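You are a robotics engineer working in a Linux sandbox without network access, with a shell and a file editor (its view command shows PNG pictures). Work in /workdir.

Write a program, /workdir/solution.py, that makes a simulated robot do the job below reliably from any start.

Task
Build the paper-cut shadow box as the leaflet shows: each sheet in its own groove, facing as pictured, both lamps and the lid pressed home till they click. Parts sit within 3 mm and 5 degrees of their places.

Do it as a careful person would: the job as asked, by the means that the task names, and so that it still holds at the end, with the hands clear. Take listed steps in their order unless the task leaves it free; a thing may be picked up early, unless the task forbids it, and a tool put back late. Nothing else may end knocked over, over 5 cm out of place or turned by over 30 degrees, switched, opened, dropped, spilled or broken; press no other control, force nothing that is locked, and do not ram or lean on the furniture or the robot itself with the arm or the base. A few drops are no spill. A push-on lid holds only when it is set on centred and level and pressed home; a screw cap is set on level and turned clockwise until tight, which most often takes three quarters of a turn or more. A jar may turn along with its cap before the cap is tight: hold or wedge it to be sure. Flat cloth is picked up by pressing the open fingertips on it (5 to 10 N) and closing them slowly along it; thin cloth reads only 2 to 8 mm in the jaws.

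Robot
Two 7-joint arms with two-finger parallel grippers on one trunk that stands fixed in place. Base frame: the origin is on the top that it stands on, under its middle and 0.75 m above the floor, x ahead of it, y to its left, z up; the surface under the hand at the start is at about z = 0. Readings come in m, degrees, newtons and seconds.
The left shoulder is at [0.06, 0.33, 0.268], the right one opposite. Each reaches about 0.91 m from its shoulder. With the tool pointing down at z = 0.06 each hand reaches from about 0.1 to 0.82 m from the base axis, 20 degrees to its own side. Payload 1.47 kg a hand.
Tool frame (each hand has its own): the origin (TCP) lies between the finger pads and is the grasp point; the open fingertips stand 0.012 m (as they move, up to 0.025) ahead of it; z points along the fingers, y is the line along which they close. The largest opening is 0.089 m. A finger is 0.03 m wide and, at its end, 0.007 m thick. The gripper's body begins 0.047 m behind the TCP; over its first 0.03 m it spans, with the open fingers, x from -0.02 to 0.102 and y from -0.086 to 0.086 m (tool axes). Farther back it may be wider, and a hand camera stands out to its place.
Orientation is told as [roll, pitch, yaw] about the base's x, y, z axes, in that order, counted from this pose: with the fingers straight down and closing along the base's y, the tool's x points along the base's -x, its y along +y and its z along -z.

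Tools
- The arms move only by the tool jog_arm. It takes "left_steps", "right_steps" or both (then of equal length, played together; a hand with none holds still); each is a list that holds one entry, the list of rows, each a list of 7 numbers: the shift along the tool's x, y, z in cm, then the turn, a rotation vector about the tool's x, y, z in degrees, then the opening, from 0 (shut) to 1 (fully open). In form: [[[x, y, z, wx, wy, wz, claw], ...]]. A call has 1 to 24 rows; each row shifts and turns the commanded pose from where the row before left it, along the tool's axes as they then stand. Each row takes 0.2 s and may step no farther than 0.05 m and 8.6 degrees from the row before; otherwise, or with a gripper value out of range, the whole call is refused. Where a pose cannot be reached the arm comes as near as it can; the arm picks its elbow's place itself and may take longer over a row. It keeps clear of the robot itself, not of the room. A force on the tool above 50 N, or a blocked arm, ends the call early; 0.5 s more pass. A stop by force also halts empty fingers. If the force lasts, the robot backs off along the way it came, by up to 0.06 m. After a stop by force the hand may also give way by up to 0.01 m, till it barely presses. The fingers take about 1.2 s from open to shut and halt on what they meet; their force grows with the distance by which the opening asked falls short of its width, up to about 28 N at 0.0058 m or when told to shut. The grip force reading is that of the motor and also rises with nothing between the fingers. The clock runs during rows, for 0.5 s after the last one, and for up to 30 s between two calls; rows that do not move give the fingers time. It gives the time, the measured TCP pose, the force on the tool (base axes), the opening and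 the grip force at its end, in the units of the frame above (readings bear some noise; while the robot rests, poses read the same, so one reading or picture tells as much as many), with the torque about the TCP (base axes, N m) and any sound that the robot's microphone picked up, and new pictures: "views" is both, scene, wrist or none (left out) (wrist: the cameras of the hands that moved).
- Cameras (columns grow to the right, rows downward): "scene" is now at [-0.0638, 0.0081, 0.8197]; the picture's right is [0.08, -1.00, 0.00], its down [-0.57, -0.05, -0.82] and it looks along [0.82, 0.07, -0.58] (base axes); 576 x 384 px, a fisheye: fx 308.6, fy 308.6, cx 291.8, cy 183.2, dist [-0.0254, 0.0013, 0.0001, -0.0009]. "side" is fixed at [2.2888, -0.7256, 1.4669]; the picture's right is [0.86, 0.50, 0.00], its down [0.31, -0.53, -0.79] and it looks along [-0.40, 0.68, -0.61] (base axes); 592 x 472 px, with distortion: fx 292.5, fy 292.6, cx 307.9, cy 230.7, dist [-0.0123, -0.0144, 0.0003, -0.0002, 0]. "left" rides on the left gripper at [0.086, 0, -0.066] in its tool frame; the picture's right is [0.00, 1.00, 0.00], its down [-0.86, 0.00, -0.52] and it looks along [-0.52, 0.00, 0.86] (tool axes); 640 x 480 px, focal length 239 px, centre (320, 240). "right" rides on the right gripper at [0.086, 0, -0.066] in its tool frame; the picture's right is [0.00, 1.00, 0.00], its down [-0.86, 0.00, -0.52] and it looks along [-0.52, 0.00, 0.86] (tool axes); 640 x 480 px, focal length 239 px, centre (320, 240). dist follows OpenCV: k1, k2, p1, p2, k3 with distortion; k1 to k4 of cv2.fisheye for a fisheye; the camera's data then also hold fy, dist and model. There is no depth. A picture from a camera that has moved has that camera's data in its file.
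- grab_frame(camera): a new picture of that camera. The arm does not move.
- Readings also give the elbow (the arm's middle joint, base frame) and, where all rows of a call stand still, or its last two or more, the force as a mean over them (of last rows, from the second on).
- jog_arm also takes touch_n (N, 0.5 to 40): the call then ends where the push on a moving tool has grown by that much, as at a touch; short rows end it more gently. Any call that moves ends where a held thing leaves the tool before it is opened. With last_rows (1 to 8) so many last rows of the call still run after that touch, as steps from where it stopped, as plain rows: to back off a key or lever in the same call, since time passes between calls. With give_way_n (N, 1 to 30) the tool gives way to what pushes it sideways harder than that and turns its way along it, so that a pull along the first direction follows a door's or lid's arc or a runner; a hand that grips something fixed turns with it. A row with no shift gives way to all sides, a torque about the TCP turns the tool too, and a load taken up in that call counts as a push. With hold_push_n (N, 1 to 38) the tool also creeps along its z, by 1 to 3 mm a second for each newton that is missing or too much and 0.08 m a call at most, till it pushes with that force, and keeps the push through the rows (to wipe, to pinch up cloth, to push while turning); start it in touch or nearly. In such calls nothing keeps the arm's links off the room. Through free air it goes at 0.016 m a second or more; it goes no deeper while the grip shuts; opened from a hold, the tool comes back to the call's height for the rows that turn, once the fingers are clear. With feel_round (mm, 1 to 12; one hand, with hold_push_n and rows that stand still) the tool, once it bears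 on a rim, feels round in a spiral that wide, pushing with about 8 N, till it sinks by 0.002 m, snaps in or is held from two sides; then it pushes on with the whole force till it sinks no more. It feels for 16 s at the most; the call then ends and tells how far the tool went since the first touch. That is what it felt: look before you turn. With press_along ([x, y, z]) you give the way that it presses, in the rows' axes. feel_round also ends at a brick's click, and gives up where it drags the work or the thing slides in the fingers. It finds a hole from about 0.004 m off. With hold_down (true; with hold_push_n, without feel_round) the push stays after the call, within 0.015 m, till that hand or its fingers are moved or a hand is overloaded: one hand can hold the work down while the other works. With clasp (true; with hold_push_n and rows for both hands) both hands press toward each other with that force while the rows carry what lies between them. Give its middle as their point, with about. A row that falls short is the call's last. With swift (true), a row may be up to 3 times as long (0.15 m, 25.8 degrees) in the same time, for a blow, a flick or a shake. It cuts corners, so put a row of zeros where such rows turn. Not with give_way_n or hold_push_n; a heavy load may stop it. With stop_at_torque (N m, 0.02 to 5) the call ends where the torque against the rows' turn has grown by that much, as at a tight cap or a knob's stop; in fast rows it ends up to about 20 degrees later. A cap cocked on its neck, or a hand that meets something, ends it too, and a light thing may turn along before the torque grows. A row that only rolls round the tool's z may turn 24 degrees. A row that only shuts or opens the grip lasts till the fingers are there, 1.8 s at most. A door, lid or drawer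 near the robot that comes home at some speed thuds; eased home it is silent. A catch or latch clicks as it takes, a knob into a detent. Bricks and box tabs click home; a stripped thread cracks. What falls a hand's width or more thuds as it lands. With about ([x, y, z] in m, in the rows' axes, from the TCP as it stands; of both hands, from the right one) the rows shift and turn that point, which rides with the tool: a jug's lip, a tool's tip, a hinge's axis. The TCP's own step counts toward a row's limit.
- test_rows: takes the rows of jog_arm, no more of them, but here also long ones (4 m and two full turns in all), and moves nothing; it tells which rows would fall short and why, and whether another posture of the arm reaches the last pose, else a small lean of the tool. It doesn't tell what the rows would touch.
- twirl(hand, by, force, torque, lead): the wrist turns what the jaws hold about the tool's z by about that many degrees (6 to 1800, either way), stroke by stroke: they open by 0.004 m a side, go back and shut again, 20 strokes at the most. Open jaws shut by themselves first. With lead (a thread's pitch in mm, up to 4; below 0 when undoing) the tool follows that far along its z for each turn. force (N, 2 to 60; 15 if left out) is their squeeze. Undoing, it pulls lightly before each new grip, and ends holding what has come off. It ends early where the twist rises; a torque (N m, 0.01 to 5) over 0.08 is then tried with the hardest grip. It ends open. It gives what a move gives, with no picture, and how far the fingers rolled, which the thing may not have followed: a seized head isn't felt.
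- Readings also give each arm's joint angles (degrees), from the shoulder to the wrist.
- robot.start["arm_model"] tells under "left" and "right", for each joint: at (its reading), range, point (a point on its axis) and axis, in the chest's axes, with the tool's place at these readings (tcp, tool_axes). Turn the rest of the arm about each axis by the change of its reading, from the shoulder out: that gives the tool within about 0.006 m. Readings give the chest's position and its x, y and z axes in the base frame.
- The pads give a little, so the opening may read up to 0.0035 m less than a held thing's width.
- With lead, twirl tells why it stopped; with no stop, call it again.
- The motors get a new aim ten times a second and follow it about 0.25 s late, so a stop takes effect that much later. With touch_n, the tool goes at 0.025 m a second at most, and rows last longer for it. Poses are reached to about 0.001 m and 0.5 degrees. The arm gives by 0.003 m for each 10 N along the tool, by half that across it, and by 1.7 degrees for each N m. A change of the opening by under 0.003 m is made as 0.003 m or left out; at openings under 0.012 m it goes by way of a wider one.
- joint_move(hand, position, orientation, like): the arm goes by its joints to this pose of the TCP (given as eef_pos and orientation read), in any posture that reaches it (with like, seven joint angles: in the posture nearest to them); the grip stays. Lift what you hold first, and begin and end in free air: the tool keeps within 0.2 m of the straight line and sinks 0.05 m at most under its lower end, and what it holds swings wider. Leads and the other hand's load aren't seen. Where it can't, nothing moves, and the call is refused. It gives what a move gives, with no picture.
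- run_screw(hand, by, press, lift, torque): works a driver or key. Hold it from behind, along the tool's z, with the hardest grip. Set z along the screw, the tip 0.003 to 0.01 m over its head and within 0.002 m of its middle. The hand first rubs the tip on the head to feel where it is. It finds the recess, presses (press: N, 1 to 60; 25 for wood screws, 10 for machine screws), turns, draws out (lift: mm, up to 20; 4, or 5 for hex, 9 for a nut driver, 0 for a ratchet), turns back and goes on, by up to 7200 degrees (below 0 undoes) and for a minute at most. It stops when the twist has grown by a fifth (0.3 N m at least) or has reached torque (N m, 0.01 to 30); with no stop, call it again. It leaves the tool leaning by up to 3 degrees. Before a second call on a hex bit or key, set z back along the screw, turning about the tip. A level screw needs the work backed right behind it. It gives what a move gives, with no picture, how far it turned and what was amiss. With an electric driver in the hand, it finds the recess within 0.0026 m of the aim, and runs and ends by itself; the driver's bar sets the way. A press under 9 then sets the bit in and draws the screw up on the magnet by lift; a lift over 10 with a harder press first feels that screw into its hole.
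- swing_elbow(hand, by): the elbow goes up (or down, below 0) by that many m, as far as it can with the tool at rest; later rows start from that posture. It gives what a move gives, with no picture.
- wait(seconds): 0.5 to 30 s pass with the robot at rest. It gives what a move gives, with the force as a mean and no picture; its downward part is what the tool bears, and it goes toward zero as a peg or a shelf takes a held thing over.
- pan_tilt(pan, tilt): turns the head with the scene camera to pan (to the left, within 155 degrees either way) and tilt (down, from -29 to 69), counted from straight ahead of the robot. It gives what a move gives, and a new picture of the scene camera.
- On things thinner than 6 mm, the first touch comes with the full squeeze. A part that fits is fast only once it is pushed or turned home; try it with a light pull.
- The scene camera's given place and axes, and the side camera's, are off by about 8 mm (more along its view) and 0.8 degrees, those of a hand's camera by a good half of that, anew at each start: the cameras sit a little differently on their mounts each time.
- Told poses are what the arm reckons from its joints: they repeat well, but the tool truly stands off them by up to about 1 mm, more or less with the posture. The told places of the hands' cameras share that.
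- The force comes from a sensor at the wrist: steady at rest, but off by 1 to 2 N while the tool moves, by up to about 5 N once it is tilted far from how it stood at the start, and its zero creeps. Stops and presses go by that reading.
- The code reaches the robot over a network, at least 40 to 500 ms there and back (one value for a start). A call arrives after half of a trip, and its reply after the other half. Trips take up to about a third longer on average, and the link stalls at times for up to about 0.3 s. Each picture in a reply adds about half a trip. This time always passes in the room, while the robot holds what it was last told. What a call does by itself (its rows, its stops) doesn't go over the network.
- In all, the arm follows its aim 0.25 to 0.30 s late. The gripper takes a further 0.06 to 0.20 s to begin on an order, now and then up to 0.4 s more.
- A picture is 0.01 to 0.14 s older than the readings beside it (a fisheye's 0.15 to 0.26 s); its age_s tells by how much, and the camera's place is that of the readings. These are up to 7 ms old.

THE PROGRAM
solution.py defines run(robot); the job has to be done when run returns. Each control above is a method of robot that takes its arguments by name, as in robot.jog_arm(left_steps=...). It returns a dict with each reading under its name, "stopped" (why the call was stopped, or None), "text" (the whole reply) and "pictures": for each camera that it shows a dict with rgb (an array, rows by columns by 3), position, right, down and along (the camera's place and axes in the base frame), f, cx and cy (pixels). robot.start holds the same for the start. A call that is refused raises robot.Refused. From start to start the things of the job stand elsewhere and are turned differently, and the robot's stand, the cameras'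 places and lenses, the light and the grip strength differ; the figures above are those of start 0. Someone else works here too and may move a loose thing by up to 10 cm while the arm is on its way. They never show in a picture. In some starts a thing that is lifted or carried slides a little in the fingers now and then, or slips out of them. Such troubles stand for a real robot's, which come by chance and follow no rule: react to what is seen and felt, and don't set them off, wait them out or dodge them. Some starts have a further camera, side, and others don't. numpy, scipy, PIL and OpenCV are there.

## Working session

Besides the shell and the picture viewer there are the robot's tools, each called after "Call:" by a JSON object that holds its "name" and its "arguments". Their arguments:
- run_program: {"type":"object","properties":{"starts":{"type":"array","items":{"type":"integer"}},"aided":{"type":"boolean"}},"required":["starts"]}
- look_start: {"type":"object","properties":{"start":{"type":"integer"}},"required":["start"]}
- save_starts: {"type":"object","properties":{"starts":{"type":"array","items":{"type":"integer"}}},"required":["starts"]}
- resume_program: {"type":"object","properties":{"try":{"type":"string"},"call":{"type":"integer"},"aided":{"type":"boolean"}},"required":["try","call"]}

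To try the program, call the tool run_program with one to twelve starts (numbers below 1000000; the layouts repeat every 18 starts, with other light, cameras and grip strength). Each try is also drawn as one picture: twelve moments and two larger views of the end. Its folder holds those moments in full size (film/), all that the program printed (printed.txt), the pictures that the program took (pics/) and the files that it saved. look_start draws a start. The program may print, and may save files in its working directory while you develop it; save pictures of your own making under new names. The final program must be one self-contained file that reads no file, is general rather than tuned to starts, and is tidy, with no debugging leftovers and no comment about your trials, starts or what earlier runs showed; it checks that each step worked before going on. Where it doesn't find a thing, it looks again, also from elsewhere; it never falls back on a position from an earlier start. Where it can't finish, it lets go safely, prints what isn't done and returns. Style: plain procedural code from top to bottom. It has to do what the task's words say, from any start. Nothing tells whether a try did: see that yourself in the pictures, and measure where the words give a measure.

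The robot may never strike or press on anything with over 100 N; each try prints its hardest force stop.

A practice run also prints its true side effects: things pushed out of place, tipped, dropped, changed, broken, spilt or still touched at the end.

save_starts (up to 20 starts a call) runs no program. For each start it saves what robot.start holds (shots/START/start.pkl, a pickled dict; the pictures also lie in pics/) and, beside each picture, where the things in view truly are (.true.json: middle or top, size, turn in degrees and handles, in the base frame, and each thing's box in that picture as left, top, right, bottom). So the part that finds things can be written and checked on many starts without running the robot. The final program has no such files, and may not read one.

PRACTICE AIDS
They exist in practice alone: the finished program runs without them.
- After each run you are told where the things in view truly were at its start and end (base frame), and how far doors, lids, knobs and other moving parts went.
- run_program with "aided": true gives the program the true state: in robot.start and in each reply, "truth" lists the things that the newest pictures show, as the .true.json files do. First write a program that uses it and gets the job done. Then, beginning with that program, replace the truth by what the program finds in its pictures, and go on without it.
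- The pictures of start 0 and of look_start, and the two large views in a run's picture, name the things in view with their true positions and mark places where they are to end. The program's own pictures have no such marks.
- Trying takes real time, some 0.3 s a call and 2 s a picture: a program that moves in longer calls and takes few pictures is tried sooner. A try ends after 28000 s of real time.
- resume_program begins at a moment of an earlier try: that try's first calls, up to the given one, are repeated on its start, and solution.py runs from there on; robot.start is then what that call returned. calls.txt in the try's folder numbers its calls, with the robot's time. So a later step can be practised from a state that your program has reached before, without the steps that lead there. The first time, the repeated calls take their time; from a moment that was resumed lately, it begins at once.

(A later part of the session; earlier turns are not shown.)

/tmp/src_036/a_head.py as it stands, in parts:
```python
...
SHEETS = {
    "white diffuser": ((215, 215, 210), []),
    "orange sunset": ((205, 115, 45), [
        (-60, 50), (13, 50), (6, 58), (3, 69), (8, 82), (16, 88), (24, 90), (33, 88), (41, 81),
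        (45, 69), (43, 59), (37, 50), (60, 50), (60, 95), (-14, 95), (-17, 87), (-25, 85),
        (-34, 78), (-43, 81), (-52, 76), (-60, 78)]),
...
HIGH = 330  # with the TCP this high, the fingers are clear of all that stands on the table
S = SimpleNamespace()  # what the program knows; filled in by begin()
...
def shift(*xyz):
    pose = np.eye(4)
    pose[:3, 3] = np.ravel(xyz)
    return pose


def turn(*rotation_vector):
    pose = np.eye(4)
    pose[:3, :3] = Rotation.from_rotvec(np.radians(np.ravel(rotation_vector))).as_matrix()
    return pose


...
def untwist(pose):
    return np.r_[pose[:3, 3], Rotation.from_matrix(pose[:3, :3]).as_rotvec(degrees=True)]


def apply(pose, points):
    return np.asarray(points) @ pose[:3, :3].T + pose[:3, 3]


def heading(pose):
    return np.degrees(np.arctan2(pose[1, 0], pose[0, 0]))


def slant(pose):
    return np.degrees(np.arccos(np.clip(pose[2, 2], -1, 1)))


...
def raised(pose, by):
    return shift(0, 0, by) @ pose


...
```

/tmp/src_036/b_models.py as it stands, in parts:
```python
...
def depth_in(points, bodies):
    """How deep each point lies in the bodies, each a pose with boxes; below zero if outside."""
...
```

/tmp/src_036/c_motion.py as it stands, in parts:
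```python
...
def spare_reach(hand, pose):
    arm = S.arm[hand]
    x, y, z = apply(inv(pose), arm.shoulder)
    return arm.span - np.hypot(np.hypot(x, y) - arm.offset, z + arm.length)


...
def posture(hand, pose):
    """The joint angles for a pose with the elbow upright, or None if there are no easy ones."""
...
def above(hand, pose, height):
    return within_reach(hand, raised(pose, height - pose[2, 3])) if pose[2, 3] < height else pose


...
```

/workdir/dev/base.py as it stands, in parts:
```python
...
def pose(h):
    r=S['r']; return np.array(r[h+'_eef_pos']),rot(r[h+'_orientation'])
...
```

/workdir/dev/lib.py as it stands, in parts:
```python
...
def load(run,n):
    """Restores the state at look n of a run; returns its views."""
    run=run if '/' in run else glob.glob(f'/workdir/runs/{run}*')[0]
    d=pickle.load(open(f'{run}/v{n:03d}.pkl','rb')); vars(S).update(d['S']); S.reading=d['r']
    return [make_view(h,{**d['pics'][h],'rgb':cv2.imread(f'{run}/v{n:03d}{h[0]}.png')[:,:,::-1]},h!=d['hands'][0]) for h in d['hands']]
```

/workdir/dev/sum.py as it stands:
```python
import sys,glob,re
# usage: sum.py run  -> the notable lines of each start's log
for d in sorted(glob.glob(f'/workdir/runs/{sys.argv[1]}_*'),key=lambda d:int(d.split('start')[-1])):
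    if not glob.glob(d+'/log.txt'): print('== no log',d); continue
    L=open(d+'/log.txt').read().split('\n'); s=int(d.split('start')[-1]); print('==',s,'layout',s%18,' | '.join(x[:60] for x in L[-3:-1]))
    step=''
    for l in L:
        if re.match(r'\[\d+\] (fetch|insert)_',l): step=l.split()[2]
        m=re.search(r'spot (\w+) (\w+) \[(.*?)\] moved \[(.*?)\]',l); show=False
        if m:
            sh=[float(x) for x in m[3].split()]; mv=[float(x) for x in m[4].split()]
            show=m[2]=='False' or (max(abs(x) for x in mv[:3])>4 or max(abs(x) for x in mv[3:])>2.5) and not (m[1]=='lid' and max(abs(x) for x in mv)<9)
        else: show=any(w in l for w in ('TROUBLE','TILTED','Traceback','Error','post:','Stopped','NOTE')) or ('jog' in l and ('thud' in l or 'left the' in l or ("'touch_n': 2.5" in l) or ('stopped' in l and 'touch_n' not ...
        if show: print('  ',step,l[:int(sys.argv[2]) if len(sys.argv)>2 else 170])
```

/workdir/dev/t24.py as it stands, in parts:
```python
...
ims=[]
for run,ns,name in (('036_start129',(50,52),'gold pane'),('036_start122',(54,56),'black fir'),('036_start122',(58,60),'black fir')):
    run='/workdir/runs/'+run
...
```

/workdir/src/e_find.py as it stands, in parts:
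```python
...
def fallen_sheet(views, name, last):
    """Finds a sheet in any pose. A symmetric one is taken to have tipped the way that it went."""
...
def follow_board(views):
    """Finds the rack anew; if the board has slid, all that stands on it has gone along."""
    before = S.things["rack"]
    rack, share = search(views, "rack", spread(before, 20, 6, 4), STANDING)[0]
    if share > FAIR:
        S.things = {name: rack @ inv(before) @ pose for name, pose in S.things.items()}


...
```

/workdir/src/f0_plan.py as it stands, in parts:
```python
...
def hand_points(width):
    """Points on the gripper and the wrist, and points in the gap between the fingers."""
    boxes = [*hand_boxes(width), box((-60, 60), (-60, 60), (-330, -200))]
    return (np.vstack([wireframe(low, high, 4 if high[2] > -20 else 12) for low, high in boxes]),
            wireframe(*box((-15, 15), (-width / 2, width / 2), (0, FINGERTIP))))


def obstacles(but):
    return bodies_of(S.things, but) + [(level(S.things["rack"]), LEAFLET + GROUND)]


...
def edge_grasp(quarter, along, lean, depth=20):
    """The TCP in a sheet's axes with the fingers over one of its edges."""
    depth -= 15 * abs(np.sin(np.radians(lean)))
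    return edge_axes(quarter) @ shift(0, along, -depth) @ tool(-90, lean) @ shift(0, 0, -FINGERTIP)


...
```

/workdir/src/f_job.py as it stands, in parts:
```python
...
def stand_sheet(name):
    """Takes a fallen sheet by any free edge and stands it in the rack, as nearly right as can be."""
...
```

Call:
{"name": "run_program", "arguments": {"starts": [0,1,3,7,8,14,15,17], "aided": true}}

```text
start 0: the program ran to its end; ended at 747 s after 351 calls; force stops 0; side effects: none; picture: runs/037_start0/film.png
truly, at the start (base frame, m): grooved frame middle [0.61, 0.051, 0.074], turned 93.0 degrees; gold-edged pane middle [0.659, -0.187, 0.067], turned 93.0 degrees; black fir cutout middle [0.569, -0.192, 0.067], turned 93.0 degrees; blue boat cutout middle [0.749, -0.182, 0.067], turned 93.0 degrees; green hill cutout middle [0.524, -0.195, 0.067], turned 93.0 degrees; purple mountain cutout middle [0.704, -0.184, 0.067], turned 93.0 degrees; orange sunset cutout middle [0.614, -0.19, 0.067], turned 93.0 degrees; white diffuser middle [0.479, -0.197, 0.067], turned 93.0 degrees; battery lamp middle [0.479, 0.233, 0.061], turned 93.0 degrees; battery lamp middle [0.474, 0.323, 0.061], turned 93.0 degrees; oak lid middle [0.614, 0.305, 0.031], turned 162.0 degrees; leaflet middle [0.288, 0.101, 0.133], turned 97.0 degrees
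truly, at the end (base frame, m): grooved frame middle [0.611, 0.05, 0.074], turned 93.0 degrees; gold-edged pane middle [0.659, -0.187, 0.067], turned 93.0 degrees; black fir cutout middle [0.57, -0.198, 0.067], turned 93.0 degrees; blue boat cutout middle [0.715, -0.185, 0.043], turned 93.0 degrees; green hill cutout middle [0.63, 0.052, 0.079], turned 93.0 degrees; purple mountain cutout middle [0.617, 0.05, 0.079], turned 93.0 degrees; orange sunset cutout middle [0.604, 0.049, 0.079], turned 93.0 degrees; white diffuser middle [0.591, 0.05, 0.079], turned 93.0 degrees; battery lamp middle [0.569, 0.012, 0.073], turned 94.0 degrees; battery lamp middle [0.565, 0.084, 0.073], turned 94.0 degrees; oak lid middle [0.614, 0.305, 0.031], turned 162.0 degrees; leaflet middle [0.288, 0.101, 0.133], turned 97.0 degrees; tied bouquet middle [0.137, -0.622, 0.221], turned 90.0 degrees
Not done: blue boat, black fir, gold pane, lid

start 1: the program ran to its end; ended at 362 s after 183 calls; force stops 0; side effects: none; picture: runs/037_start1/film.png
truly, at the start (base frame, m): grooved frame middle [0.51, 0.051, 0.074], turned 93.0 degrees; gold-edged pane middle [0.559, -0.187, 0.067], turned 93.0 degrees; black fir cutout middle [0.469, -0.192, 0.067], turned 93.0 degrees; blue boat cutout middle [0.649, -0.182, 0.067], turned 93.0 degrees; green hill cutout middle [0.424, -0.195, 0.067], turned 93.0 degrees; purple mountain cutout middle [0.604, -0.184, 0.067], turned 93.0 degrees; orange sunset cutout middle [0.514, -0.19, 0.067], turned 93.0 degrees; white diffuser middle [0.379, -0.197, 0.067], turned 93.0 degrees; battery lamp middle [0.379, 0.233, 0.061], turned 93.0 degrees; battery lamp middle [0.374, 0.323, 0.061], turned 93.0 degrees; oak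 lid middle [0.555, 0.278, 0.031], turned -90.0 degrees; leaflet middle [0.187, 0.016, 0.133], turned 94.0 degrees; shadow box board middle [0.5, 0.05, 0.021], turned 93.0 degrees
truly, at the end (base frame, m): grooved frame middle [0.511, 0.051, 0.074], turned 93.0 degrees; gold-edged pane middle [0.559, -0.187, 0.067], turned 93.0 degrees; black fir cutout middle [0.467, -0.192, 0.067], turned 93.0 degrees; blue boat cutout middle [0.649, -0.182, 0.067], turned 93.0 degrees; green hill cutout middle [0.424, -0.195, 0.067], turned 93.0 degrees; purple mountain cutout middle [0.604, -0.184, 0.067], turned 93.0 degrees; orange sunset cutout middle [0.498, -0.187, 0.075], turned 103.0 degrees; white diffuser middle [0.491, 0.049, 0.079], turned 93.0 degrees; battery lamp middle [0.469, 0.012, 0.073], turned 93.0 degrees; battery lamp middle [0.465, 0.084, 0.073], turned 93.0 degrees; oak lid middle [0.555, 0.278, 0.031], turned -90.0 degrees
Not done: orange sunset, purple mountain, green hill, blue boat, black fir, gold pane, lid

start 3: the program ran to its end; ended at 455 s after 236 calls; force stops 0; side effects: none; picture: runs/037_start3/film.png
truly, at the start (base frame, m): grooved frame middle [0.56, 0.051, 0.074], turned 93.0 degrees; gold-edged pane middle [0.609, -0.187, 0.067], turned 93.0 degrees; black fir cutout middle [0.519, -0.192, 0.067], turned 93.0 degrees; blue boat cutout middle [0.699, -0.182, 0.067], turned 93.0 degrees; green hill cutout middle [0.474, -0.195, 0.067], turned 93.0 degrees; purple mountain cutout middle [0.654, -0.184, 0.067], turned 93.0 degrees; orange sunset cutout middle [0.564, -0.19, 0.067], turned 93.0 degrees; white diffuser middle [0.429, -0.197, 0.067], turned 93.0 degrees; battery lamp middle [0.429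, 0.233, 0.061], turned 93.0 degrees; battery lamp middle [0.424, 0.323, 0.061], turned 93.0 degrees; oak lid middle [0.596, 0.288, 0.031], turned 93.0 degrees; tied bouquet middle [0.087, -0.622, 0.221], turned 90.0 degrees; glass jar middle [0.103, -0.615, 0.079], turned 90.0 degrees; leaflet middle [0.208, -0.023, 0.133], turned 102.0 degrees; shadow box board middle [0.55, 0.05, 0.021], turned 93.0 degrees; red t-shirt middle [0.581, -0.719, 0.032], its own corners (two of the hem, then the upper outer ends) [[0.66, -0.71, 0.001], [0.589, -0.722, 0.001], [0.526, -0.623, 0.001], [0.64, -0.792, 0.001]], the middle of its top edge [0.496, -0.701, 0.005], 20% lying open
truly, at the end (base frame, m): grooved frame middle [0.56, 0.051, 0.074], turned 93.0 degrees; gold-edged pane middle [0.609, -0.187, 0.067], turned 93.0 degrees; black fir cutout middle [0.519, -0.192, 0.067], turned 93.0 degrees; blue boat cutout middle [0.67, -0.169, 0.043], turned 89.0 degrees; green hill cutout middle [0.579, 0.052, 0.079], turned 94.0 degrees; purple mountain cutout middle [0.566, 0.051, 0.079], turned 94.0 degrees; orange sunset cutout middle [0.553, 0.051, 0.079], turned 93.0 degrees; white diffuser middle [0.541, 0.051, 0.079], turned 93.0 degrees; battery lamp middle [0.518, 0.013, 0.073], turned 93.0 degrees; battery lamp middle [0.514, 0.084, 0.073], turned 93.0 degrees; oak lid middle [0.596, 0.288, 0.031], turned 93.0 degrees
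Not done: blue boat, black fir, gold pane, lid

start 7: the program ran to its end; ended at 644 s after 326 calls; force stops 0; side effects: none; picture: runs/037_start7/film.png
truly, at the start (base frame, m): grooved frame middle [0.61, -0.049, 0.074], turned 93.0 degrees; gold-edged pane middle [0.659, -0.287, 0.067], turned 93.0 degrees; black fir cutout middle [0.569, -0.292, 0.067], turned 93.0 degrees; blue boat cutout middle [0.749, -0.282, 0.067], turned 93.0 degrees; green hill cutout middle [0.524, -0.295, 0.067], turned 93.0 degrees; purple mountain cutout middle [0.704, -0.284, 0.067], turned 93.0 degrees; orange sunset cutout middle [0.614, -0.289, 0.067], turned 93.0 degrees; white diffuser middle [0.479, -0.297, 0.067], turned 93.0 degrees; battery lamp middle [0.479, 0.134, 0.061], turned 93.0 degrees; battery lamp middle [0.474, 0.223, 0.061], turned 93.0 degrees; oak lid middle [0.623, 0.168, 0.031], turned -6.0 degrees; tied bouquet middle [0.137, -0.722, 0.221], turned 90.0 degrees; glass jar middle [0.153, -0.715, 0.079], turned 90.0 degrees; leaflet middle [0.279, -0.051, 0.133], turned 94.0 degrees
truly, at the end (base frame, m): grooved frame middle [0.61, -0.05, 0.074], turned 93.0 degrees; gold-edged pane middle [0.661, -0.287, 0.067], turned 93.0 degrees; black fir cutout middle [0.635, -0.281, 0.087], turned 93.0 degrees; blue boat cutout middle [0.642, -0.048, 0.079], turned 93.0 degrees; green hill cutout middle [0.629, -0.049, 0.079], turned 93.0 degrees; purple mountain cutout middle [0.616, -0.049, 0.079], turned 93.0 degrees; orange sunset cutout middle [0.603, -0.051, 0.079], turned 93.0 degrees; white diffuser middle [0.59, -0.051, 0.079], turned 93.0 degrees; battery lamp middle [0.568, -0.088, 0.073], turned 93.0 degrees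; battery lamp middle [0.564, -0.016, 0.073], turned 93.0 degrees; oak lid middle [0.623, 0.168, 0.031], turned -6.0 degrees; leaflet middle [0.279, -0.051, 0.133], turned 94.0 degrees
Not done: black fir, gold pane, lid

start 8: the program ran to its end; ended at 641 s after 342 calls; force stops 0; side effects: none; picture: runs/037_start8/film.png
truly, at the start (base frame, m): grooved frame middle [0.56, 0.001, 0.074], turned 93.0 degrees; gold-edged pane middle [0.609, -0.237, 0.067], turned 93.0 degrees; black fir cutout middle [0.519, -0.242, 0.067], turned 93.0 degrees; blue boat cutout middle [0.699, -0.232, 0.067], turned 93.0 degrees; green hill cutout middle [0.474, -0.245, 0.067], turned 93.0 degrees; purple mountain cutout middle [0.654, -0.234, 0.067], turned 93.0 degrees; orange sunset cutout middle [0.564, -0.239, 0.067], turned 93.0 degrees; white diffuser middle [0.429, -0.247, 0.067], turned 93.0 degrees; battery lamp middle [0.429, 0.184, 0.061], turned 93.0 degrees; battery lamp middle [0.424, 0.273, 0.061], turned 93.0 degrees; oak lid middle [0.626, 0.226, 0.031], turned 11.0 degrees; tied bouquet middle [0.087, -0.672, 0.221], turned 90.0 degrees; leaflet middle [0.228, 0.034, 0.133], turned 86.0 degrees; glass jar middle [0.103, -0.665, 0.079], turned 90.0 degrees; shadow box board middle [0.55, 0.0, 0.021], turned 93.0 degrees
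truly, at the end (base frame, m): grooved frame middle [0.561, 0.001, 0.074], turned 93.0 degrees; gold-edged pane middle [0.619, 0.004, 0.079], turned 93.0 degrees; black fir cutout middle [0.605, 0.004, 0.079], turned 93.0 degrees; blue boat cutout middle [0.593, 0.003, 0.079], turned 93.0 degrees; green hill cutout middle [0.58, 0.002, 0.079], turned 93.0 degrees; purple mountain cutout middle [0.567, 0.0, 0.079], turned 93.0 degrees; orange sunset cutout middle [0.554, -0.001, 0.079], turned 93.0 degrees; white diffuser middle [0.541, 0.0, 0.079], turned 93.0 degrees; oak lid middle [0.561, 0.001, 0.148], turned -87.0 degrees
The shadow box is built.

start 14: the program ran to its end; ended at 867 s after 469 calls; force stops 0; side effects: none; picture: runs/037_start14/film.png
truly, at the start (base frame, m): grooved frame middle [0.51, -0.049, 0.074], turned 93.0 degrees; gold-edged pane middle [0.559, -0.287, 0.067], turned 93.0 degrees; black fir cutout middle [0.469, -0.292, 0.067], turned 93.0 degrees; blue boat cutout middle [0.649, -0.282, 0.067], turned 93.0 degrees; green hill cutout middle [0.424, -0.295, 0.067], turned 93.0 degrees; purple mountain cutout middle [0.604, -0.284, 0.067], turned 93.0 degrees; orange sunset cutout middle [0.514, -0.29, 0.067], turned 93.0 degrees; white diffuser middle [0.379, -0.297, 0.067], turned 93.0 degrees; battery lamp middle [0.379, 0.133, 0.061], turned 93.0 degrees; battery lamp middle [0.374, 0.223, 0.061], turned 93.0 degrees; oak lid middle [0.579, 0.191, 0.031], turned -47.0 degrees; leaflet middle [0.186, 0.041, 0.133], turned 97.0 degrees; shadow box board middle [0.5, -0.05, 0.021], turned 93.0 degrees
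truly, at the end (base frame, m): grooved frame middle [0.51, -0.05, 0.074], turned 93.0 degrees; gold-edged pane middle [0.568, -0.047, 0.079], turned 93.0 degrees; black fir cutout middle [0.555, -0.048, 0.079], turned 93.0 degrees; blue boat cutout middle [0.542, -0.049, 0.079], turned 93.0 degrees; green hill cutout middle [0.529, -0.05, 0.079], turned 93.0 degrees; purple mountain cutout middle [0.516, -0.05, 0.079], turned 93.0 degrees; orange sunset cutout middle [0.503, -0.051, 0.079], turned 93.0 degrees; white diffuser middle [0.49, -0.051, 0.079], turned 93.0 degrees; battery lamp middle [0.468, -0.088, 0.073], turned 93.0 degrees; battery lamp middle [0.464, -0.016, 0.073], turned 93.0 degrees; oak lid middle [0.51, -0.05, 0.148], turned -87.0 degrees; shadow box board middle [0.5, -0.05, 0.021], turned 93.0 degrees
The shadow box is built.

start 15: the program ran to its end; ended at 808 s after 368 calls; force stops 0; side effects: none; picture: runs/037_start15/film.png
truly, at the start (base frame, m): grooved frame middle [0.51, 0.001, 0.074], turned 93.0 degrees; gold-edged pane middle [0.559, -0.237, 0.067], turned 93.0 degrees; black fir cutout middle [0.469, -0.242, 0.067], turned 93.0 degrees; blue boat cutout middle [0.649, -0.232, 0.067], turned 93.0 degrees; green hill cutout middle [0.424, -0.245, 0.067], turned 93.0 degrees; purple mountain cutout middle [0.604, -0.234, 0.067], turned 93.0 degrees; orange sunset cutout middle [0.514, -0.239, 0.067], turned 93.0 degrees; white diffuser middle [0.379, -0.247, 0.067], turned 93.0 degrees; battery lamp middle [0.379, 0.184, 0.061], turned 93.0 degrees; battery lamp middle [0.374, 0.273, 0.061], turned 93.0 degrees; oak lid middle [0.513, 0.254, 0.031], turned 103.0 degrees; leaflet middle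 [0.193, -0.025, 0.133], turned 91.0 degrees; shadow box board middle [0.5, 0.0, 0.021], turned 93.0 degrees
truly, at the end (base frame, m): grooved frame middle [0.51, 0.0, 0.074], turned 93.0 degrees; gold-edged pane middle [0.568, 0.003, 0.079], turned 93.0 degrees; black fir cutout middle [0.555, 0.004, 0.079], turned 93.0 degrees; blue boat cutout middle [0.543, 0.001, 0.079], turned 93.0 degrees; green hill cutout middle [0.529, 0.001, 0.079], turned 93.0 degrees; purple mountain cutout middle [0.517, 0.001, 0.079], turned 93.0 degrees; orange sunset cutout middle [0.504, -0.001, 0.079], turned 93.0 degrees; white diffuser middle [0.491, -0.001, 0.079], turned 93.0 degrees; battery lamp middle [0.468, -0.038, 0.073], turned 93.0 degrees; battery lamp middle [0.464, 0.034, 0.073], turned 93.0 degrees; oak lid middle [0.51, 0.001, 0.148], turned 93.0 degrees
The shadow box is built.

start 17: the program ran to its end; ended at 664 s after 306 calls; force stops 0; side effects: none; picture: runs/037_start17/film.png
truly, at the start (base frame, m): grooved frame middle [0.66, 0.001, 0.074], turned 93.0 degrees; gold-edged pane middle [0.709, -0.237, 0.067], turned 93.0 degrees; black fir cutout middle [0.619, -0.242, 0.067], turned 93.0 degrees; blue boat cutout middle [0.799, -0.232, 0.067], turned 93.0 degrees; green hill cutout middle [0.574, -0.245, 0.067], turned 93.0 degrees; purple mountain cutout middle [0.754, -0.234, 0.067], turned 93.0 degrees; orange sunset cutout middle [0.664, -0.24, 0.067], turned 93.0 degrees; white diffuser middle [0.529, -0.247, 0.067], turned 93.0 degrees; battery lamp middle [0.529, 0.183, 0.061], turned 93.0 degrees; battery lamp middle [0.524, 0.273, 0.061], turned 93.0 degrees; oak lid middle [0.687, 0.238, 0.031],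 turned 127.0 degrees; leaflet middle [0.32, 0.084, 0.133], turned 100.0 degrees; shadow box board middle [0.65, 0.0, 0.021], turned 93.0 degrees
truly, at the end (base frame, m): grooved frame middle [0.66, 0.0, 0.074], turned 93.0 degrees; gold-edged pane middle [0.709, -0.237, 0.067], turned 93.0 degrees; black fir cutout middle [0.786, -0.225, 0.043], turned 75.0 degrees; blue boat cutout middle [0.692, 0.002, 0.079], turned 93.0 degrees; green hill cutout middle [0.68, 0.001, 0.079], turned 93.0 degrees; purple mountain cutout middle [0.667, 0.001, 0.079], turned 93.0 degrees; orange sunset cutout middle [0.654, 0.001, 0.079], turned 93.0 degrees; white diffuser middle [0.641, -0.002, 0.079], turned 93.0 degrees; battery lamp middle [0.618, -0.038, 0.073], turned 93.0 degrees; battery lamp middle [0.614, 0.034, 0.073], turned 93.0 degrees; oak lid middle [0.687, 0.238, 0.031], turned 127.0 degrees; leaflet middle [0.32, 0.084, 0.133], turned 100.0 degrees; tied bouquet middle [0.187, -0.672, 0.221], turned 90.0 degrees
Not done: black fir, gold pane, lid
```

```bash
cd /workdir && cp /tmp/final_036.py solution.py && python dev/sum.py 037 125 | grep -v "TROUBLE in fetch_sheet : the fing\|spot .* True" | awk '{k=$0; gsub(/\[[0-9]+\]|v[0-9]+.*/,"",k); if(!(k in s) || /^==/ || /plan/){print}; s[k]=1; if(/^==/) delete s}' | cut -c1-135
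```

```text
== 0 layout 0 Not done: blue boat, black fir, gold pane, lid | rss 322 cpu 48 el [394, 471] t 746
   orange [234] NOTE dropped orange sunset [  4. 166. 156.]
   orange [234]   TROUBLE in fetch_sheet : the orange sunset is not where it was
   orange [258]   NOTE found orange sunset in frame axes [ 6. 68. 31. -8. -2. -1.] v31 ([0.613, -0.113, 0.096], 8, 'err', array([-0.,  
   orange [258]   NOTE plan plain 9 0 goal [-135.    0.    0.   -0.   -0.   -0.] 2s
   orange [314]   NOTE found orange sunset in frame axes [-135.   -0.   -0.    0.    0.   -0.] v35 ([0.479, -0.197, 0.067], 0, 'err', a
   purple [371] NOTE dropped purple mountain [ 17. 239. 157.]
   purple [371]   TROUBLE in fetch_sheet : the purple mountain is not where it was
   purple [395]   NOTE found purple mountain in frame axes [-39. 122.  32.  47. -15.  64.] v44 ([0.581, -0.108, 0.081], 46, 'err', arra
   purple [395]   NOTE plan plain 35 30 goal [-135.    0.    0.    0.    0.    0.] 1s
   purple [420]   swing right NOTE held [ 31.  20. -20.  73.   7.  89.  39.] -> [ 45.  -0. -15. 100. -27.  95. 118.] [ 0. -0. -0.  0.  
   purple [457]   NOTE found purple mountain in frame axes [-135.    1.   -0.    0.   -0.   -0.] v48 ([0.479, -0.197, 0.067], 0, 'err',
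   green [513]   TROUBLE in fetch_sheet : the green hill is not where it was
   green [537]   NOTE found green hill in frame axes [-89.   1.  -1.  -0.  -2.   0.] v57 ([0.522, -0.194, 0.067], 2, 'err', array([ 1.
   blue [596] NOTE dropped blue boat [ 78.  14. 151.]
   blue [596]   TROUBLE in fetch_sheet : the blue boat is not where it was
   blue [619]   NOTE found blue boat in frame axes [157.  -1.  30.   0. -90.  -0.] v66 ([0.715, -0.185, 0.043], 90, 'err', array([-0.
   blue [619]   TROUBLE in stand_up : the fingers cannot get at it where it lies
   blue [648]   NOTE found blue boat in frame axes [157.  -1.  30.   0. -90.   0.] v70 ([0.715, -0.185, 0.043], 90, 'err', array([-0.
   blue [704]   NOTE found blue boat in frame axes [157.  -1.  29.   0. -90.  -0.] v78 ([0.715, -0.185, 0.043], 90, 'err', array([-0.
   blue Stopped: the blue boat would not go in.
== 1 layout 1 Not done: orange sunset, purple mountain, green hill, blue b | rss 321 cpu 27 el [415, 439] t 362
   orange [220] NOTE dropped orange sunset [  5.  19. 157.]
   orange [220]   TROUBLE in fetch_sheet : the orange sunset is not where it was
   orange [244]   NOTE found orange sunset in frame axes [ 13.  20.  19.  18. -33.   5.] v31 ([0.498, -0.187, 0.075], 37, 'err', array(
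   orange [244]   TROUBLE in stand_up : the fingers cannot get at it where it lies
   orange [324]   NOTE found orange sunset in frame axes [ 13.  20.  19.  18. -33.   4.] v43 ([0.498, -0.187, 0.075], 37, 'err', array(
   orange [350]   NOTE found orange sunset in frame axes [ 13.  20.  19.  18. -32.   5.] v47 ([0.498, -0.187, 0.075], 37, 'err', array(
   orange Stopped: the orange sunset would not go in.
== 3 layout 3 Not done: blue boat, black fir, gold pane, lid | rss 321 cpu 30 el [449, 340] t 455
   blue [312] NOTE dropped blue boat [ 42.  21. 156.]
   blue [312]   TROUBLE in fetch_sheet : the blue boat is not where it was
   blue [334]   NOTE found blue boat in frame axes [52. 18. 32.  3. 90. -3.] v43 ([0.67, -0.169, 0.043], 90, 'err', array([-0., -0., 
   blue [334]   TROUBLE in stand_up : the fingers cannot get at it where it lies
   blue [360]   NOTE found blue boat in frame axes [52. 18. 31.  3. 90. -3.] v47 ([0.67, -0.169, 0.043], 90, 'err', array([-0., -0., 
   blue Stopped: the blue boat would not go in.
== 7 layout 7 Not done: black fir, gold pane, lid | rss 321 cpu 46 el [394, 393] t 644
   first [108]   swing left NOTE held [ 34.  -3.  -9. 104.  -0.  80.  29.] -> [41. 39. -3. 47.  2. 89. 42.] [-0.  0.  0. -0.  0.  0.] 
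   green [293] NOTE dropped green hill [-31.  10. 147.]
   green [293]   TROUBLE in fetch_sheet : the green hill is not where it was
   green [315]   NOTE found green hill in frame axes [-90.  -1.  -0.   0.  -0.   0.] v40 ([0.524, -0.296, 0.067], 0, 'err', array([ 1.
   blue [372] NOTE dropped blue boat [ 43. 239. 156.]
   blue [372]   TROUBLE in fetch_sheet : the blue boat is not where it was
   blue [397]   NOTE found blue boat in frame axes [ 43. 217.  98. -27.   0.   0.] v49 ([0.642, -0.044, 0.158], 27, 'err', array([ 1.
   blue [397]   NOTE plan plain 3 30 goal [-90.   0.   0.  -0.   0.   0.] 2s
   blue [449]   NOTE found blue boat in frame axes [-90.  -0.  -0.  -0.   2.   0.] v53 ([0.526, -0.295, 0.067], 2, 'err', array([ 1.,
   black [502] NOTE dropped black fir [ 54.  19. 157.]
   black [502]   TROUBLE in fetch_sheet : the black fir is not where it was
   black [524]   NOTE found black fir in frame axes [-11.   7.  30.   0.  36.  -0.] v62 ([0.635, -0.281, 0.087], 36, 'err', array([ 0.
   black [524]   TROUBLE in stand_up : the fingers cannot get at it where it lies
   black Stopped: the black fir would not go in.
== 8 layout 8 The shadow box is built. | rss 322 cpu 34 el [367, 380] t 640
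   black [341] NOTE dropped black fir [ 56. 165. 159.]
   black [341]   TROUBLE in fetch_sheet : the black fir is not where it was
   black [364]   NOTE found black fir in frame axes [57. 82. 30. -0. -0.  1.] v47 ([0.616, -0.154, 0.096], 0, 'err', array([-0.,  0., 
   black [364]   NOTE plan plain 0 0 goal [-45.   0.   0.   0.   0.   0.] 2s
   black [390]   TROUBLE in set_aside : the black fir is not where it was
   black [390]   TROUBLE in stand_up : the black fir is not where it was
   black [409]   NOTE found black fir in frame axes [-39.  19.  15.  14. -31.   4.] v51 ([0.498, -0.239, 0.073], 34, 'err', array([-0.
   black [409]   NOTE plan plain 34 30 goal [-45.  -0.   0.   0.   0.   0.] 3s
   black [437]   swing right NOTE held [ 23.  -8. -11. 105.  -1.  83. -73.] -> [ 29.   5.  -3.  94. -27.  94. -66.] [-1.  0. -0. -0.  
   black [466]   NOTE found black fir in frame axes [-45.   0.  -0.   0.  -0.   0.] v55 ([0.519, -0.242, 0.067], 0, 'err', array([-1.,
   gold [520] NOTE dropped gold pane [ 69.  20. 157.]
   gold [520]   TROUBLE in fetch_sheet : the gold pane is not where it was
   gold [545]   NOTE found gold pane in frame axes [ 46. -37.  -2.   0.  -1.  -1.] v64 ([0.611, -0.274, 0.067], 1, 'err', array([-0.,
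== 14 layout 14 The shadow box is built. | rss 322 cpu 49 el [388, 472] t 867
   green [283] NOTE dropped green hill [-31.   9. 146.]
   green [283]   TROUBLE in fetch_sheet : the green hill is not where it was
   green [304]   NOTE found green hill in frame axes [ -90.  -14.   -1.    1.    0. -180.] v42 ([0.424, -0.309, 0.067], 1, 'err', arra
   green [304]   NOTE plan plain 0 0 goal [ 0.  0.  0.  0.  0. -0.] 2s
   green [329]   swing right NOTE held [-12. -22.  12. 118.   4.  84.  86.] -> [  6.  -4.  -0. 102.   0.  83. -88.] [ 0.  0. -0.  0.  
   green [357]   NOTE found green hill in frame axes [  -3.    1.   -3.   -1.   -0. -180.] v46 ([0.513, -0.289, 0.067], 0, 'err', arra
   green [357]   NOTE plan plain 1 0 goal [ 0.  0.  0. -0. -0.  0.] 2s
   green [382]   swing right NOTE held [  6.  -4.  -1. 102.   0.  83.  92.] -> [ 11.  -4.  -6. 102.  -0.  82. -88.] [-0. -0.  0. -0.  
   green [411]   NOTE found green hill in frame axes [-2.  1. -4.  0.  1. -0.] v50 ([0.513, -0.289, 0.067], 0, 'err', array([-2.,  1.,
   blue [474] NOTE dropped blue boat [ 42.  19. 156.]
   blue [474]   TROUBLE in fetch_sheet : the blue boat is not where it was
   blue [498]   NOTE found blue boat in frame axes [ 68.  18.  18.  16. -15.   2.] v63 ([0.568, -0.283, 0.082], 22, 'err', array([-1.
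   blue [498]   NOTE plan plain 15 15 goal [-0.  0.  0.  0. -0. -0.] 0s
   blue [549]   NOTE found blue boat in frame axes [-2.  0. -1.  0.  1.  0.] v67 ([0.514, -0.29, 0.067], 0, 'err', array([-2.,  1., -
   black [602] NOTE dropped black fir [ 54.  19. 157.]
   black [602]   TROUBLE in fetch_sheet : the black fir is not where it was
   black [627]   NOTE found black fir in frame axes [-16.  58.  44. -14.  74. -52.] v76 ([0.545, -0.247, 0.074], 72, 'err', array([-1.
   black [627]   NOTE plan plain 49 45 goal [ 0.  0.  0. -0.  0.  0.] 1s
   black [681]   NOTE found black fir in frame axes [-0.  0. -0.  0.  2.  0.] v80 ([0.516, -0.289, 0.067], 2, 'err', array([-1.,  0., 
   gold [739] NOTE dropped gold pane [ 67.  19. 158.]
   gold [739]   TROUBLE in fetch_sheet : the gold pane is not where it was
   gold [765]   NOTE found gold pane in frame axes [44.  1. -4. -0.  2.  0.] v91 ([0.56, -0.286, 0.067], 2, 'err', array([-0.,  0., -
== 15 layout 15 The shadow box is built. | rss 321 cpu 35 el [378, 461] t 808
   green [341] NOTE dropped green hill [-31.   9. 147.]
   green [341]   TROUBLE in fetch_sheet : the green hill is not where it was
   green [367]   NOTE found green hill in frame axes [-87.   0.  15.  13.   0.  -2.] v42 ([0.428, -0.257, 0.081], 13, 'err', array([-0
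   green [367]   NOTE plan plain 2 15 goal [ 0.  0.  0.  0. -0.  0.] 3s
   green [429]   NOTE found green hill in frame axes [-2.  1. -4.  0.  2.  0.] v46 ([0.515, -0.239, 0.067], 1, 'err', array([-2.,  0.,
   black [530] NOTE dropped black fir [ 55.  20. 157.]
   black [530]   TROUBLE in fetch_sheet : the black fir is not where it was
   black [555]   NOTE found black fir in frame axes [33. 18. 18. 15.  8. -1.] v60 ([0.554, -0.234, 0.083], 17, 'err', array([-0.,  0.,
   black [555]   NOTE plan plain 8 15 goal [-0.  0.  0.  0. -0. -0.] 1s
   black [616]   NOTE found black fir in frame axes [ 0.  0. -1. -0.  1.  0.] v64 ([0.515, -0.239, 0.067], 2, 'err', array([ 0., -0., 
   gold [679] NOTE dropped gold pane [ 68.  20. 156.]
   gold [679]   TROUBLE in fetch_sheet : the gold pane is not where it was
   gold [705]   NOTE found gold pane in frame axes [45.  3. -3.  0. -1.  0.] v73 ([0.557, -0.234, 0.067], 2, 'err', array([-0.,  0., 
== 17 layout 17 Not done: black fir, gold pane, lid | rss 321 cpu 41 el [406, 441] t 664
   blue [351] NOTE dropped blue boat [ 43.  92. 157.]
   blue [351]   TROUBLE in fetch_sheet : the blue boat is not where it was
   blue [380]   NOTE found blue boat in frame axes [59. 18. 18. 15. -8.  0.] v42 ([0.715, -0.233, 0.083], 17, 'err', array([-0.,  1.,
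   blue [380]   NOTE plan plain 8 15 goal [-135.    0.    0.    0.    0.   -0.] 1s
   blue [437]   NOTE found blue boat in frame axes [-135.    1.   -0.    0.    0.   -0.] v46 ([0.529, -0.247, 0.067], 0, 'err', array
   black [505] NOTE dropped black fir [ 55.  20. 157.]
   black [505]   TROUBLE in fetch_sheet : the black fir is not where it was
   black [531]   NOTE found black fir in frame axes [ 70.  25.  31.  14.  90. -14.] v58 ([0.786, -0.225, 0.043], 90, 'err', array([ 0.
   black [531]   TROUBLE in stand_up : the fingers cannot get at it where it lies
   black [560]   NOTE found black fir in frame axes [ 71.  25.  31.  14.  90. -14.] v62 ([0.786, -0.225, 0.043], 90, 'err', array([ 1.
   black Stopped: the black fir would not go in.
```

```bash
cd /workdir && cat > dev/t26.py <<'EOF'
from lib import *
import re,lib,collections
CASES=[('037_start0','blue boat',66),('037_start1','orange sunset',31),('037_start3','blue boat',43),('037_start7','black fir',62),('037_start17','black fir',58),('030_start3','green hill',57)]
def state(run,name,v):
    run='/workdir/runs/'+run; f=f'/tmp/st_{os.path.basename(run)}_{v}.pkl'
    views=[load(run,n)[0] for n in range(v-3,v+1)]
    if not os.path.exists(f):
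        last=S.things.pop(name); follow_board(views); S.things[name]=fallen_sheet(views,name,last); pickle.dump(S.things,open(f,'wb'))
    S.things=pickle.load(open(f,'rb'))
def why(hand,pose,points,bodies):
    back = pose @ shift(0, 0, -35)
    if pose[2, 2] > -0.2: return 'flat'
    if any(depth_in(apply(at, points), bodies).max() > -2 for at in (pose, pose @ shift(0, 0, -15), back, raised(back, 40))): return 'hit'
    if min(spare_reach(hand, pose), spare_reach(hand, raised(back, 30))) < 8: return 'reach'
    low, high = posture(hand, pose), posture(hand, above(hand, back, HIGH + 20))
    return 'low' if low is None else 'high' if high is None else 'jump' if abs(low-high).max()>=70 else 'ok'
def su(hand,name,ways,goals,th,shifts):
    src=S.things[name]; others=obstacles(name); C=collections.Counter(); sh={w:hand_points(w) for w in (18,30)}; ex={}
    for w in ways:
        p,g=sh[w.width]
        r='gap' if not all(depth_in(apply(src@q,g),others).max()<-2 for q in w.poses) else why(hand,src@w.poses[0],p,obstacles(None))
        if r=='ok' and len(w.poses)>1: r='end '+why(hand,src@w.poses[2],p,others)
        C[len(w.poses),r]+=1
        if r not in('gap','hit','flat'): ex.setdefault((len(w.poses),r),(round(180-slant(src@w.poses[0])),apply(w.grasp,(0,0,25)).round()[1:],round(heading(src@w.poses[0]))))
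    print('   ',dict(C)); print('   ',ex)
if __name__=='__main__':
  lib.stand_up=su
  for run,name,v in CASES:
    state(run,name,v); print(run,name,untwist(inv(S.things['rack'])@S.things[name]).round(),[round((inv(S.things['rack'])@S.things[n])[0,3]) for n in SHEETS if n!=name and n not in S.done])
    stand_sheet(name)
EOF
cd dev && timeout 570 python t26.py
```

```text
037_start0 blue boat [157.  -1.  30.   0. -90.  -0.] [-45, 45]
    {(1, 'gap'): 306, (1, 'flat'): 126, (3, 'gap'): 326, (3, 'reach'): 106}
    {(3, 'reach'): (60, array([-0., 20.]), -87)}
037_start1 orange sunset [ 13.  20.  19.  18. -33.   5.] [90, -90, 135, -45, 45]
    {(1, 'gap'): 350, (1, 'flat'): 60, (1, 'hit'): 22}
    {}
037_start3 blue boat [52. 18. 32.  3. 90. -3.] [-45, 45]
    {(1, 'flat'): 132, (1, 'gap'): 300, (3, 'reach'): 134, (3, 'gap'): 298}
    {(3, 'reach'): (60, array([ 0., 90.]), 89)}
037_start7 black fir [-11.   7.  30.   0.  36.  -0.] [45]
    {(1, 'gap'): 280, (1, 'hit'): 27, (1, 'flat'): 124, (1, 'reach'): 1}
    {(1, 'reach'): (78, array([-56.,  37.]), 28)}
037_start17 black fir [ 70.  25.  31.  14.  90. -14.] [45]
    {(1, 'flat'): 206, (1, 'gap'): 226, (3, 'reach'): 149, (3, 'gap'): 234, (3, 'hit'): 49}
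    {(3, 'reach'): (60, array([ 0., 90.]), 75)}
030_start3 green hill [  46.    2.    0.    0.    0. -180.] [135, -45, 47]
    {(1, 'gap'): 432}
    {}
```

```bash
cd /workdir && cat > dev/t27.py <<'EOF'
from t26 import *
for run,name,v in [CASES[1],CASES[3],('036_start122','black fir',60),('036_start122','black fir',56)]:
    state(run,name,v); print(run)
    src=S.things[name]; others=obstacles(name); allb=obstacles(None)
    for width,depth in ((18,20),(12,20),(12,13),(12,9)):
        p,g=hand_points(width); C=collections.Counter(); ok=[]
        for q in range(0,360,90):
            for along in np.arange(-72,73,9):
                if q%180 and abs(along)>55: continue
                for lean in range(-75,76,15):
                    for roll in (0,180):
                        G=edge_grasp(q,along,lean,depth)@turn(0,0,roll); P=src@G
                        if P[2,2]>-.2 or depth_in(apply(P,g),others).max()>-1: continue
                        r=why('right',P,p,allb); C[r]+=1
                        if r=='ok': ok.append((q,int(along),lean,roll,round(180-slant(P))))
        print('  ',width,depth,dict(C),ok[:6])
EOF
cd dev && timeout 570 python t27.py
```

```text
037_start1
   18 20 {'hit': 91, 'ok': 9, 'low': 13, 'jump': 1} [(0, 63, -30, 0, 35), (0, 72, -45, 0, 41), (0, 72, -30, 0, 35), (90, 9, -45, 180, 68), (270, -54, 45, 0, 41), (270, -54, 60, 0, 35)]
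   12 20 {'hit': 104, 'low': 11, 'ok': 9, 'jump': 2} [(0, 72, -45, 0, 41), (0, 72, -30, 0, 35), (90, 9, -60, 180, 56), (90, 9, -45, 180, 68), (270, -54, 45, 0, 41), (270, -54, 60, 0, 35)]
   12 13 {'hit': 111, 'jump': 7, 'ok': 28, 'low': 30} [(0, -72, 45, 180, 68), (0, 45, -45, 0, 41), (0, 45, -30, 0, 35), (0, 45, -30, 180, 35), (0, 54, -45, 0, 41), (0, 54, -30, 0, 35)]
   12 9 {'hit': 99, 'jump': 13, 'ok': 46, 'low': 50} [(0, -72, 45, 180, 68), (0, 36, -45, 0, 41), (0, 36, -30, 0, 35), (0, 36, -30, 180, 35), (0, 45, -45, 0, 41), (0, 45, -30, 0, 35)]
037_start7
   18 20 {'reach': 36, 'hit': 108} []
   12 20 {'reach': 28, 'hit': 118} []
   12 13 {'reach': 51, 'hit': 130, 'ok': 1} [(0, 72, 75, 0, 78)]
   12 9 {'hit': 199, 'reach': 337, 'ok': 6} [(0, -63, -75, 180, 78), (0, 36, 75, 0, 78), (0, 45, 75, 0, 78), (0, 54, 75, 0, 78), (0, 63, 75, 0, 78), (0, 72, 75, 0, 78)]
036_start122
   18 20 {'reach': 13, 'hit': 79, 'ok': 6, 'high': 2} [(90, -27, -45, 0, 58), (90, -27, -45, 180, 58), (90, -18, -45, 0, 58), (90, -18, -45, 180, 58), (90, -18, -30, 0, 68), (90, -9, -30, 0, 68)]
   12 20 {'reach': 10, 'hit': 86, 'ok': 12, 'high': 2} [(90, -36, -60, 0, 49), (90, -36, -60, 180, 49), (90, -27, -45, 0, 58), (90, -27, -45, 180, 58), (90, -27, -30, 0, 68), (90, -27, -30, 180, 68)]
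   12 13 {'reach': 22, 'hit': 96, 'ok': 16, 'high': 4} [(90, -36, -60, 0, 49), (90, -36, -60, 180, 49), (90, -36, -45, 0, 58), (90, -36, -45, 180, 58), (90, -27, -60, 0, 49), (90, -27, -60, 180, 49)]
   12 9 {'reach': 42, 'hit': 106, 'ok': 19, 'high': 5} [(90, -36, -60, 0, 49), (90, -36, -60, 180, 49), (90, -36, -45, 0, 58), (90, -36, -45, 180, 58), (90, -36, -30, 0, 68), (90, -36, -30, 180, 68)]
036_start122
   18 20 {'hit': 68, 'reach': 4, 'ok': 3, 'high': 1} [(90, 0, -30, 0, 75), (90, 9, -30, 0, 75), (90, 9, -30, 180, 75)]
   12 20 {'hit': 86, 'reach': 4, 'ok': 5, 'high': 1} [(90, -9, -30, 0, 75), (90, -9, -30, 180, 75), (90, 0, -30, 0, 75), (90, 9, -30, 0, 75), (90, 9, -30, 180, 75)]
   12 13 {'hit': 88, 'reach': 12, 'ok': 8} [(90, -18, -45, 0, 68), (90, -18, -45, 180, 68), (90, -9, -30, 0, 75), (90, -9, -30, 180, 75), (90, 0, -30, 0, 75), (90, 0, -30, 180, 75)]
   12 9 {'hit': 88, 'reach': 14, 'ok': 11, 'high': 1} [(90, -18, -45, 0, 68), (90, -18, -45, 180, 68), (90, -18, -30, 0, 75), (90, -18, -30, 180, 75), (90, -9, -30, 0, 75), (90, 0, -30, 0, 75)]
```

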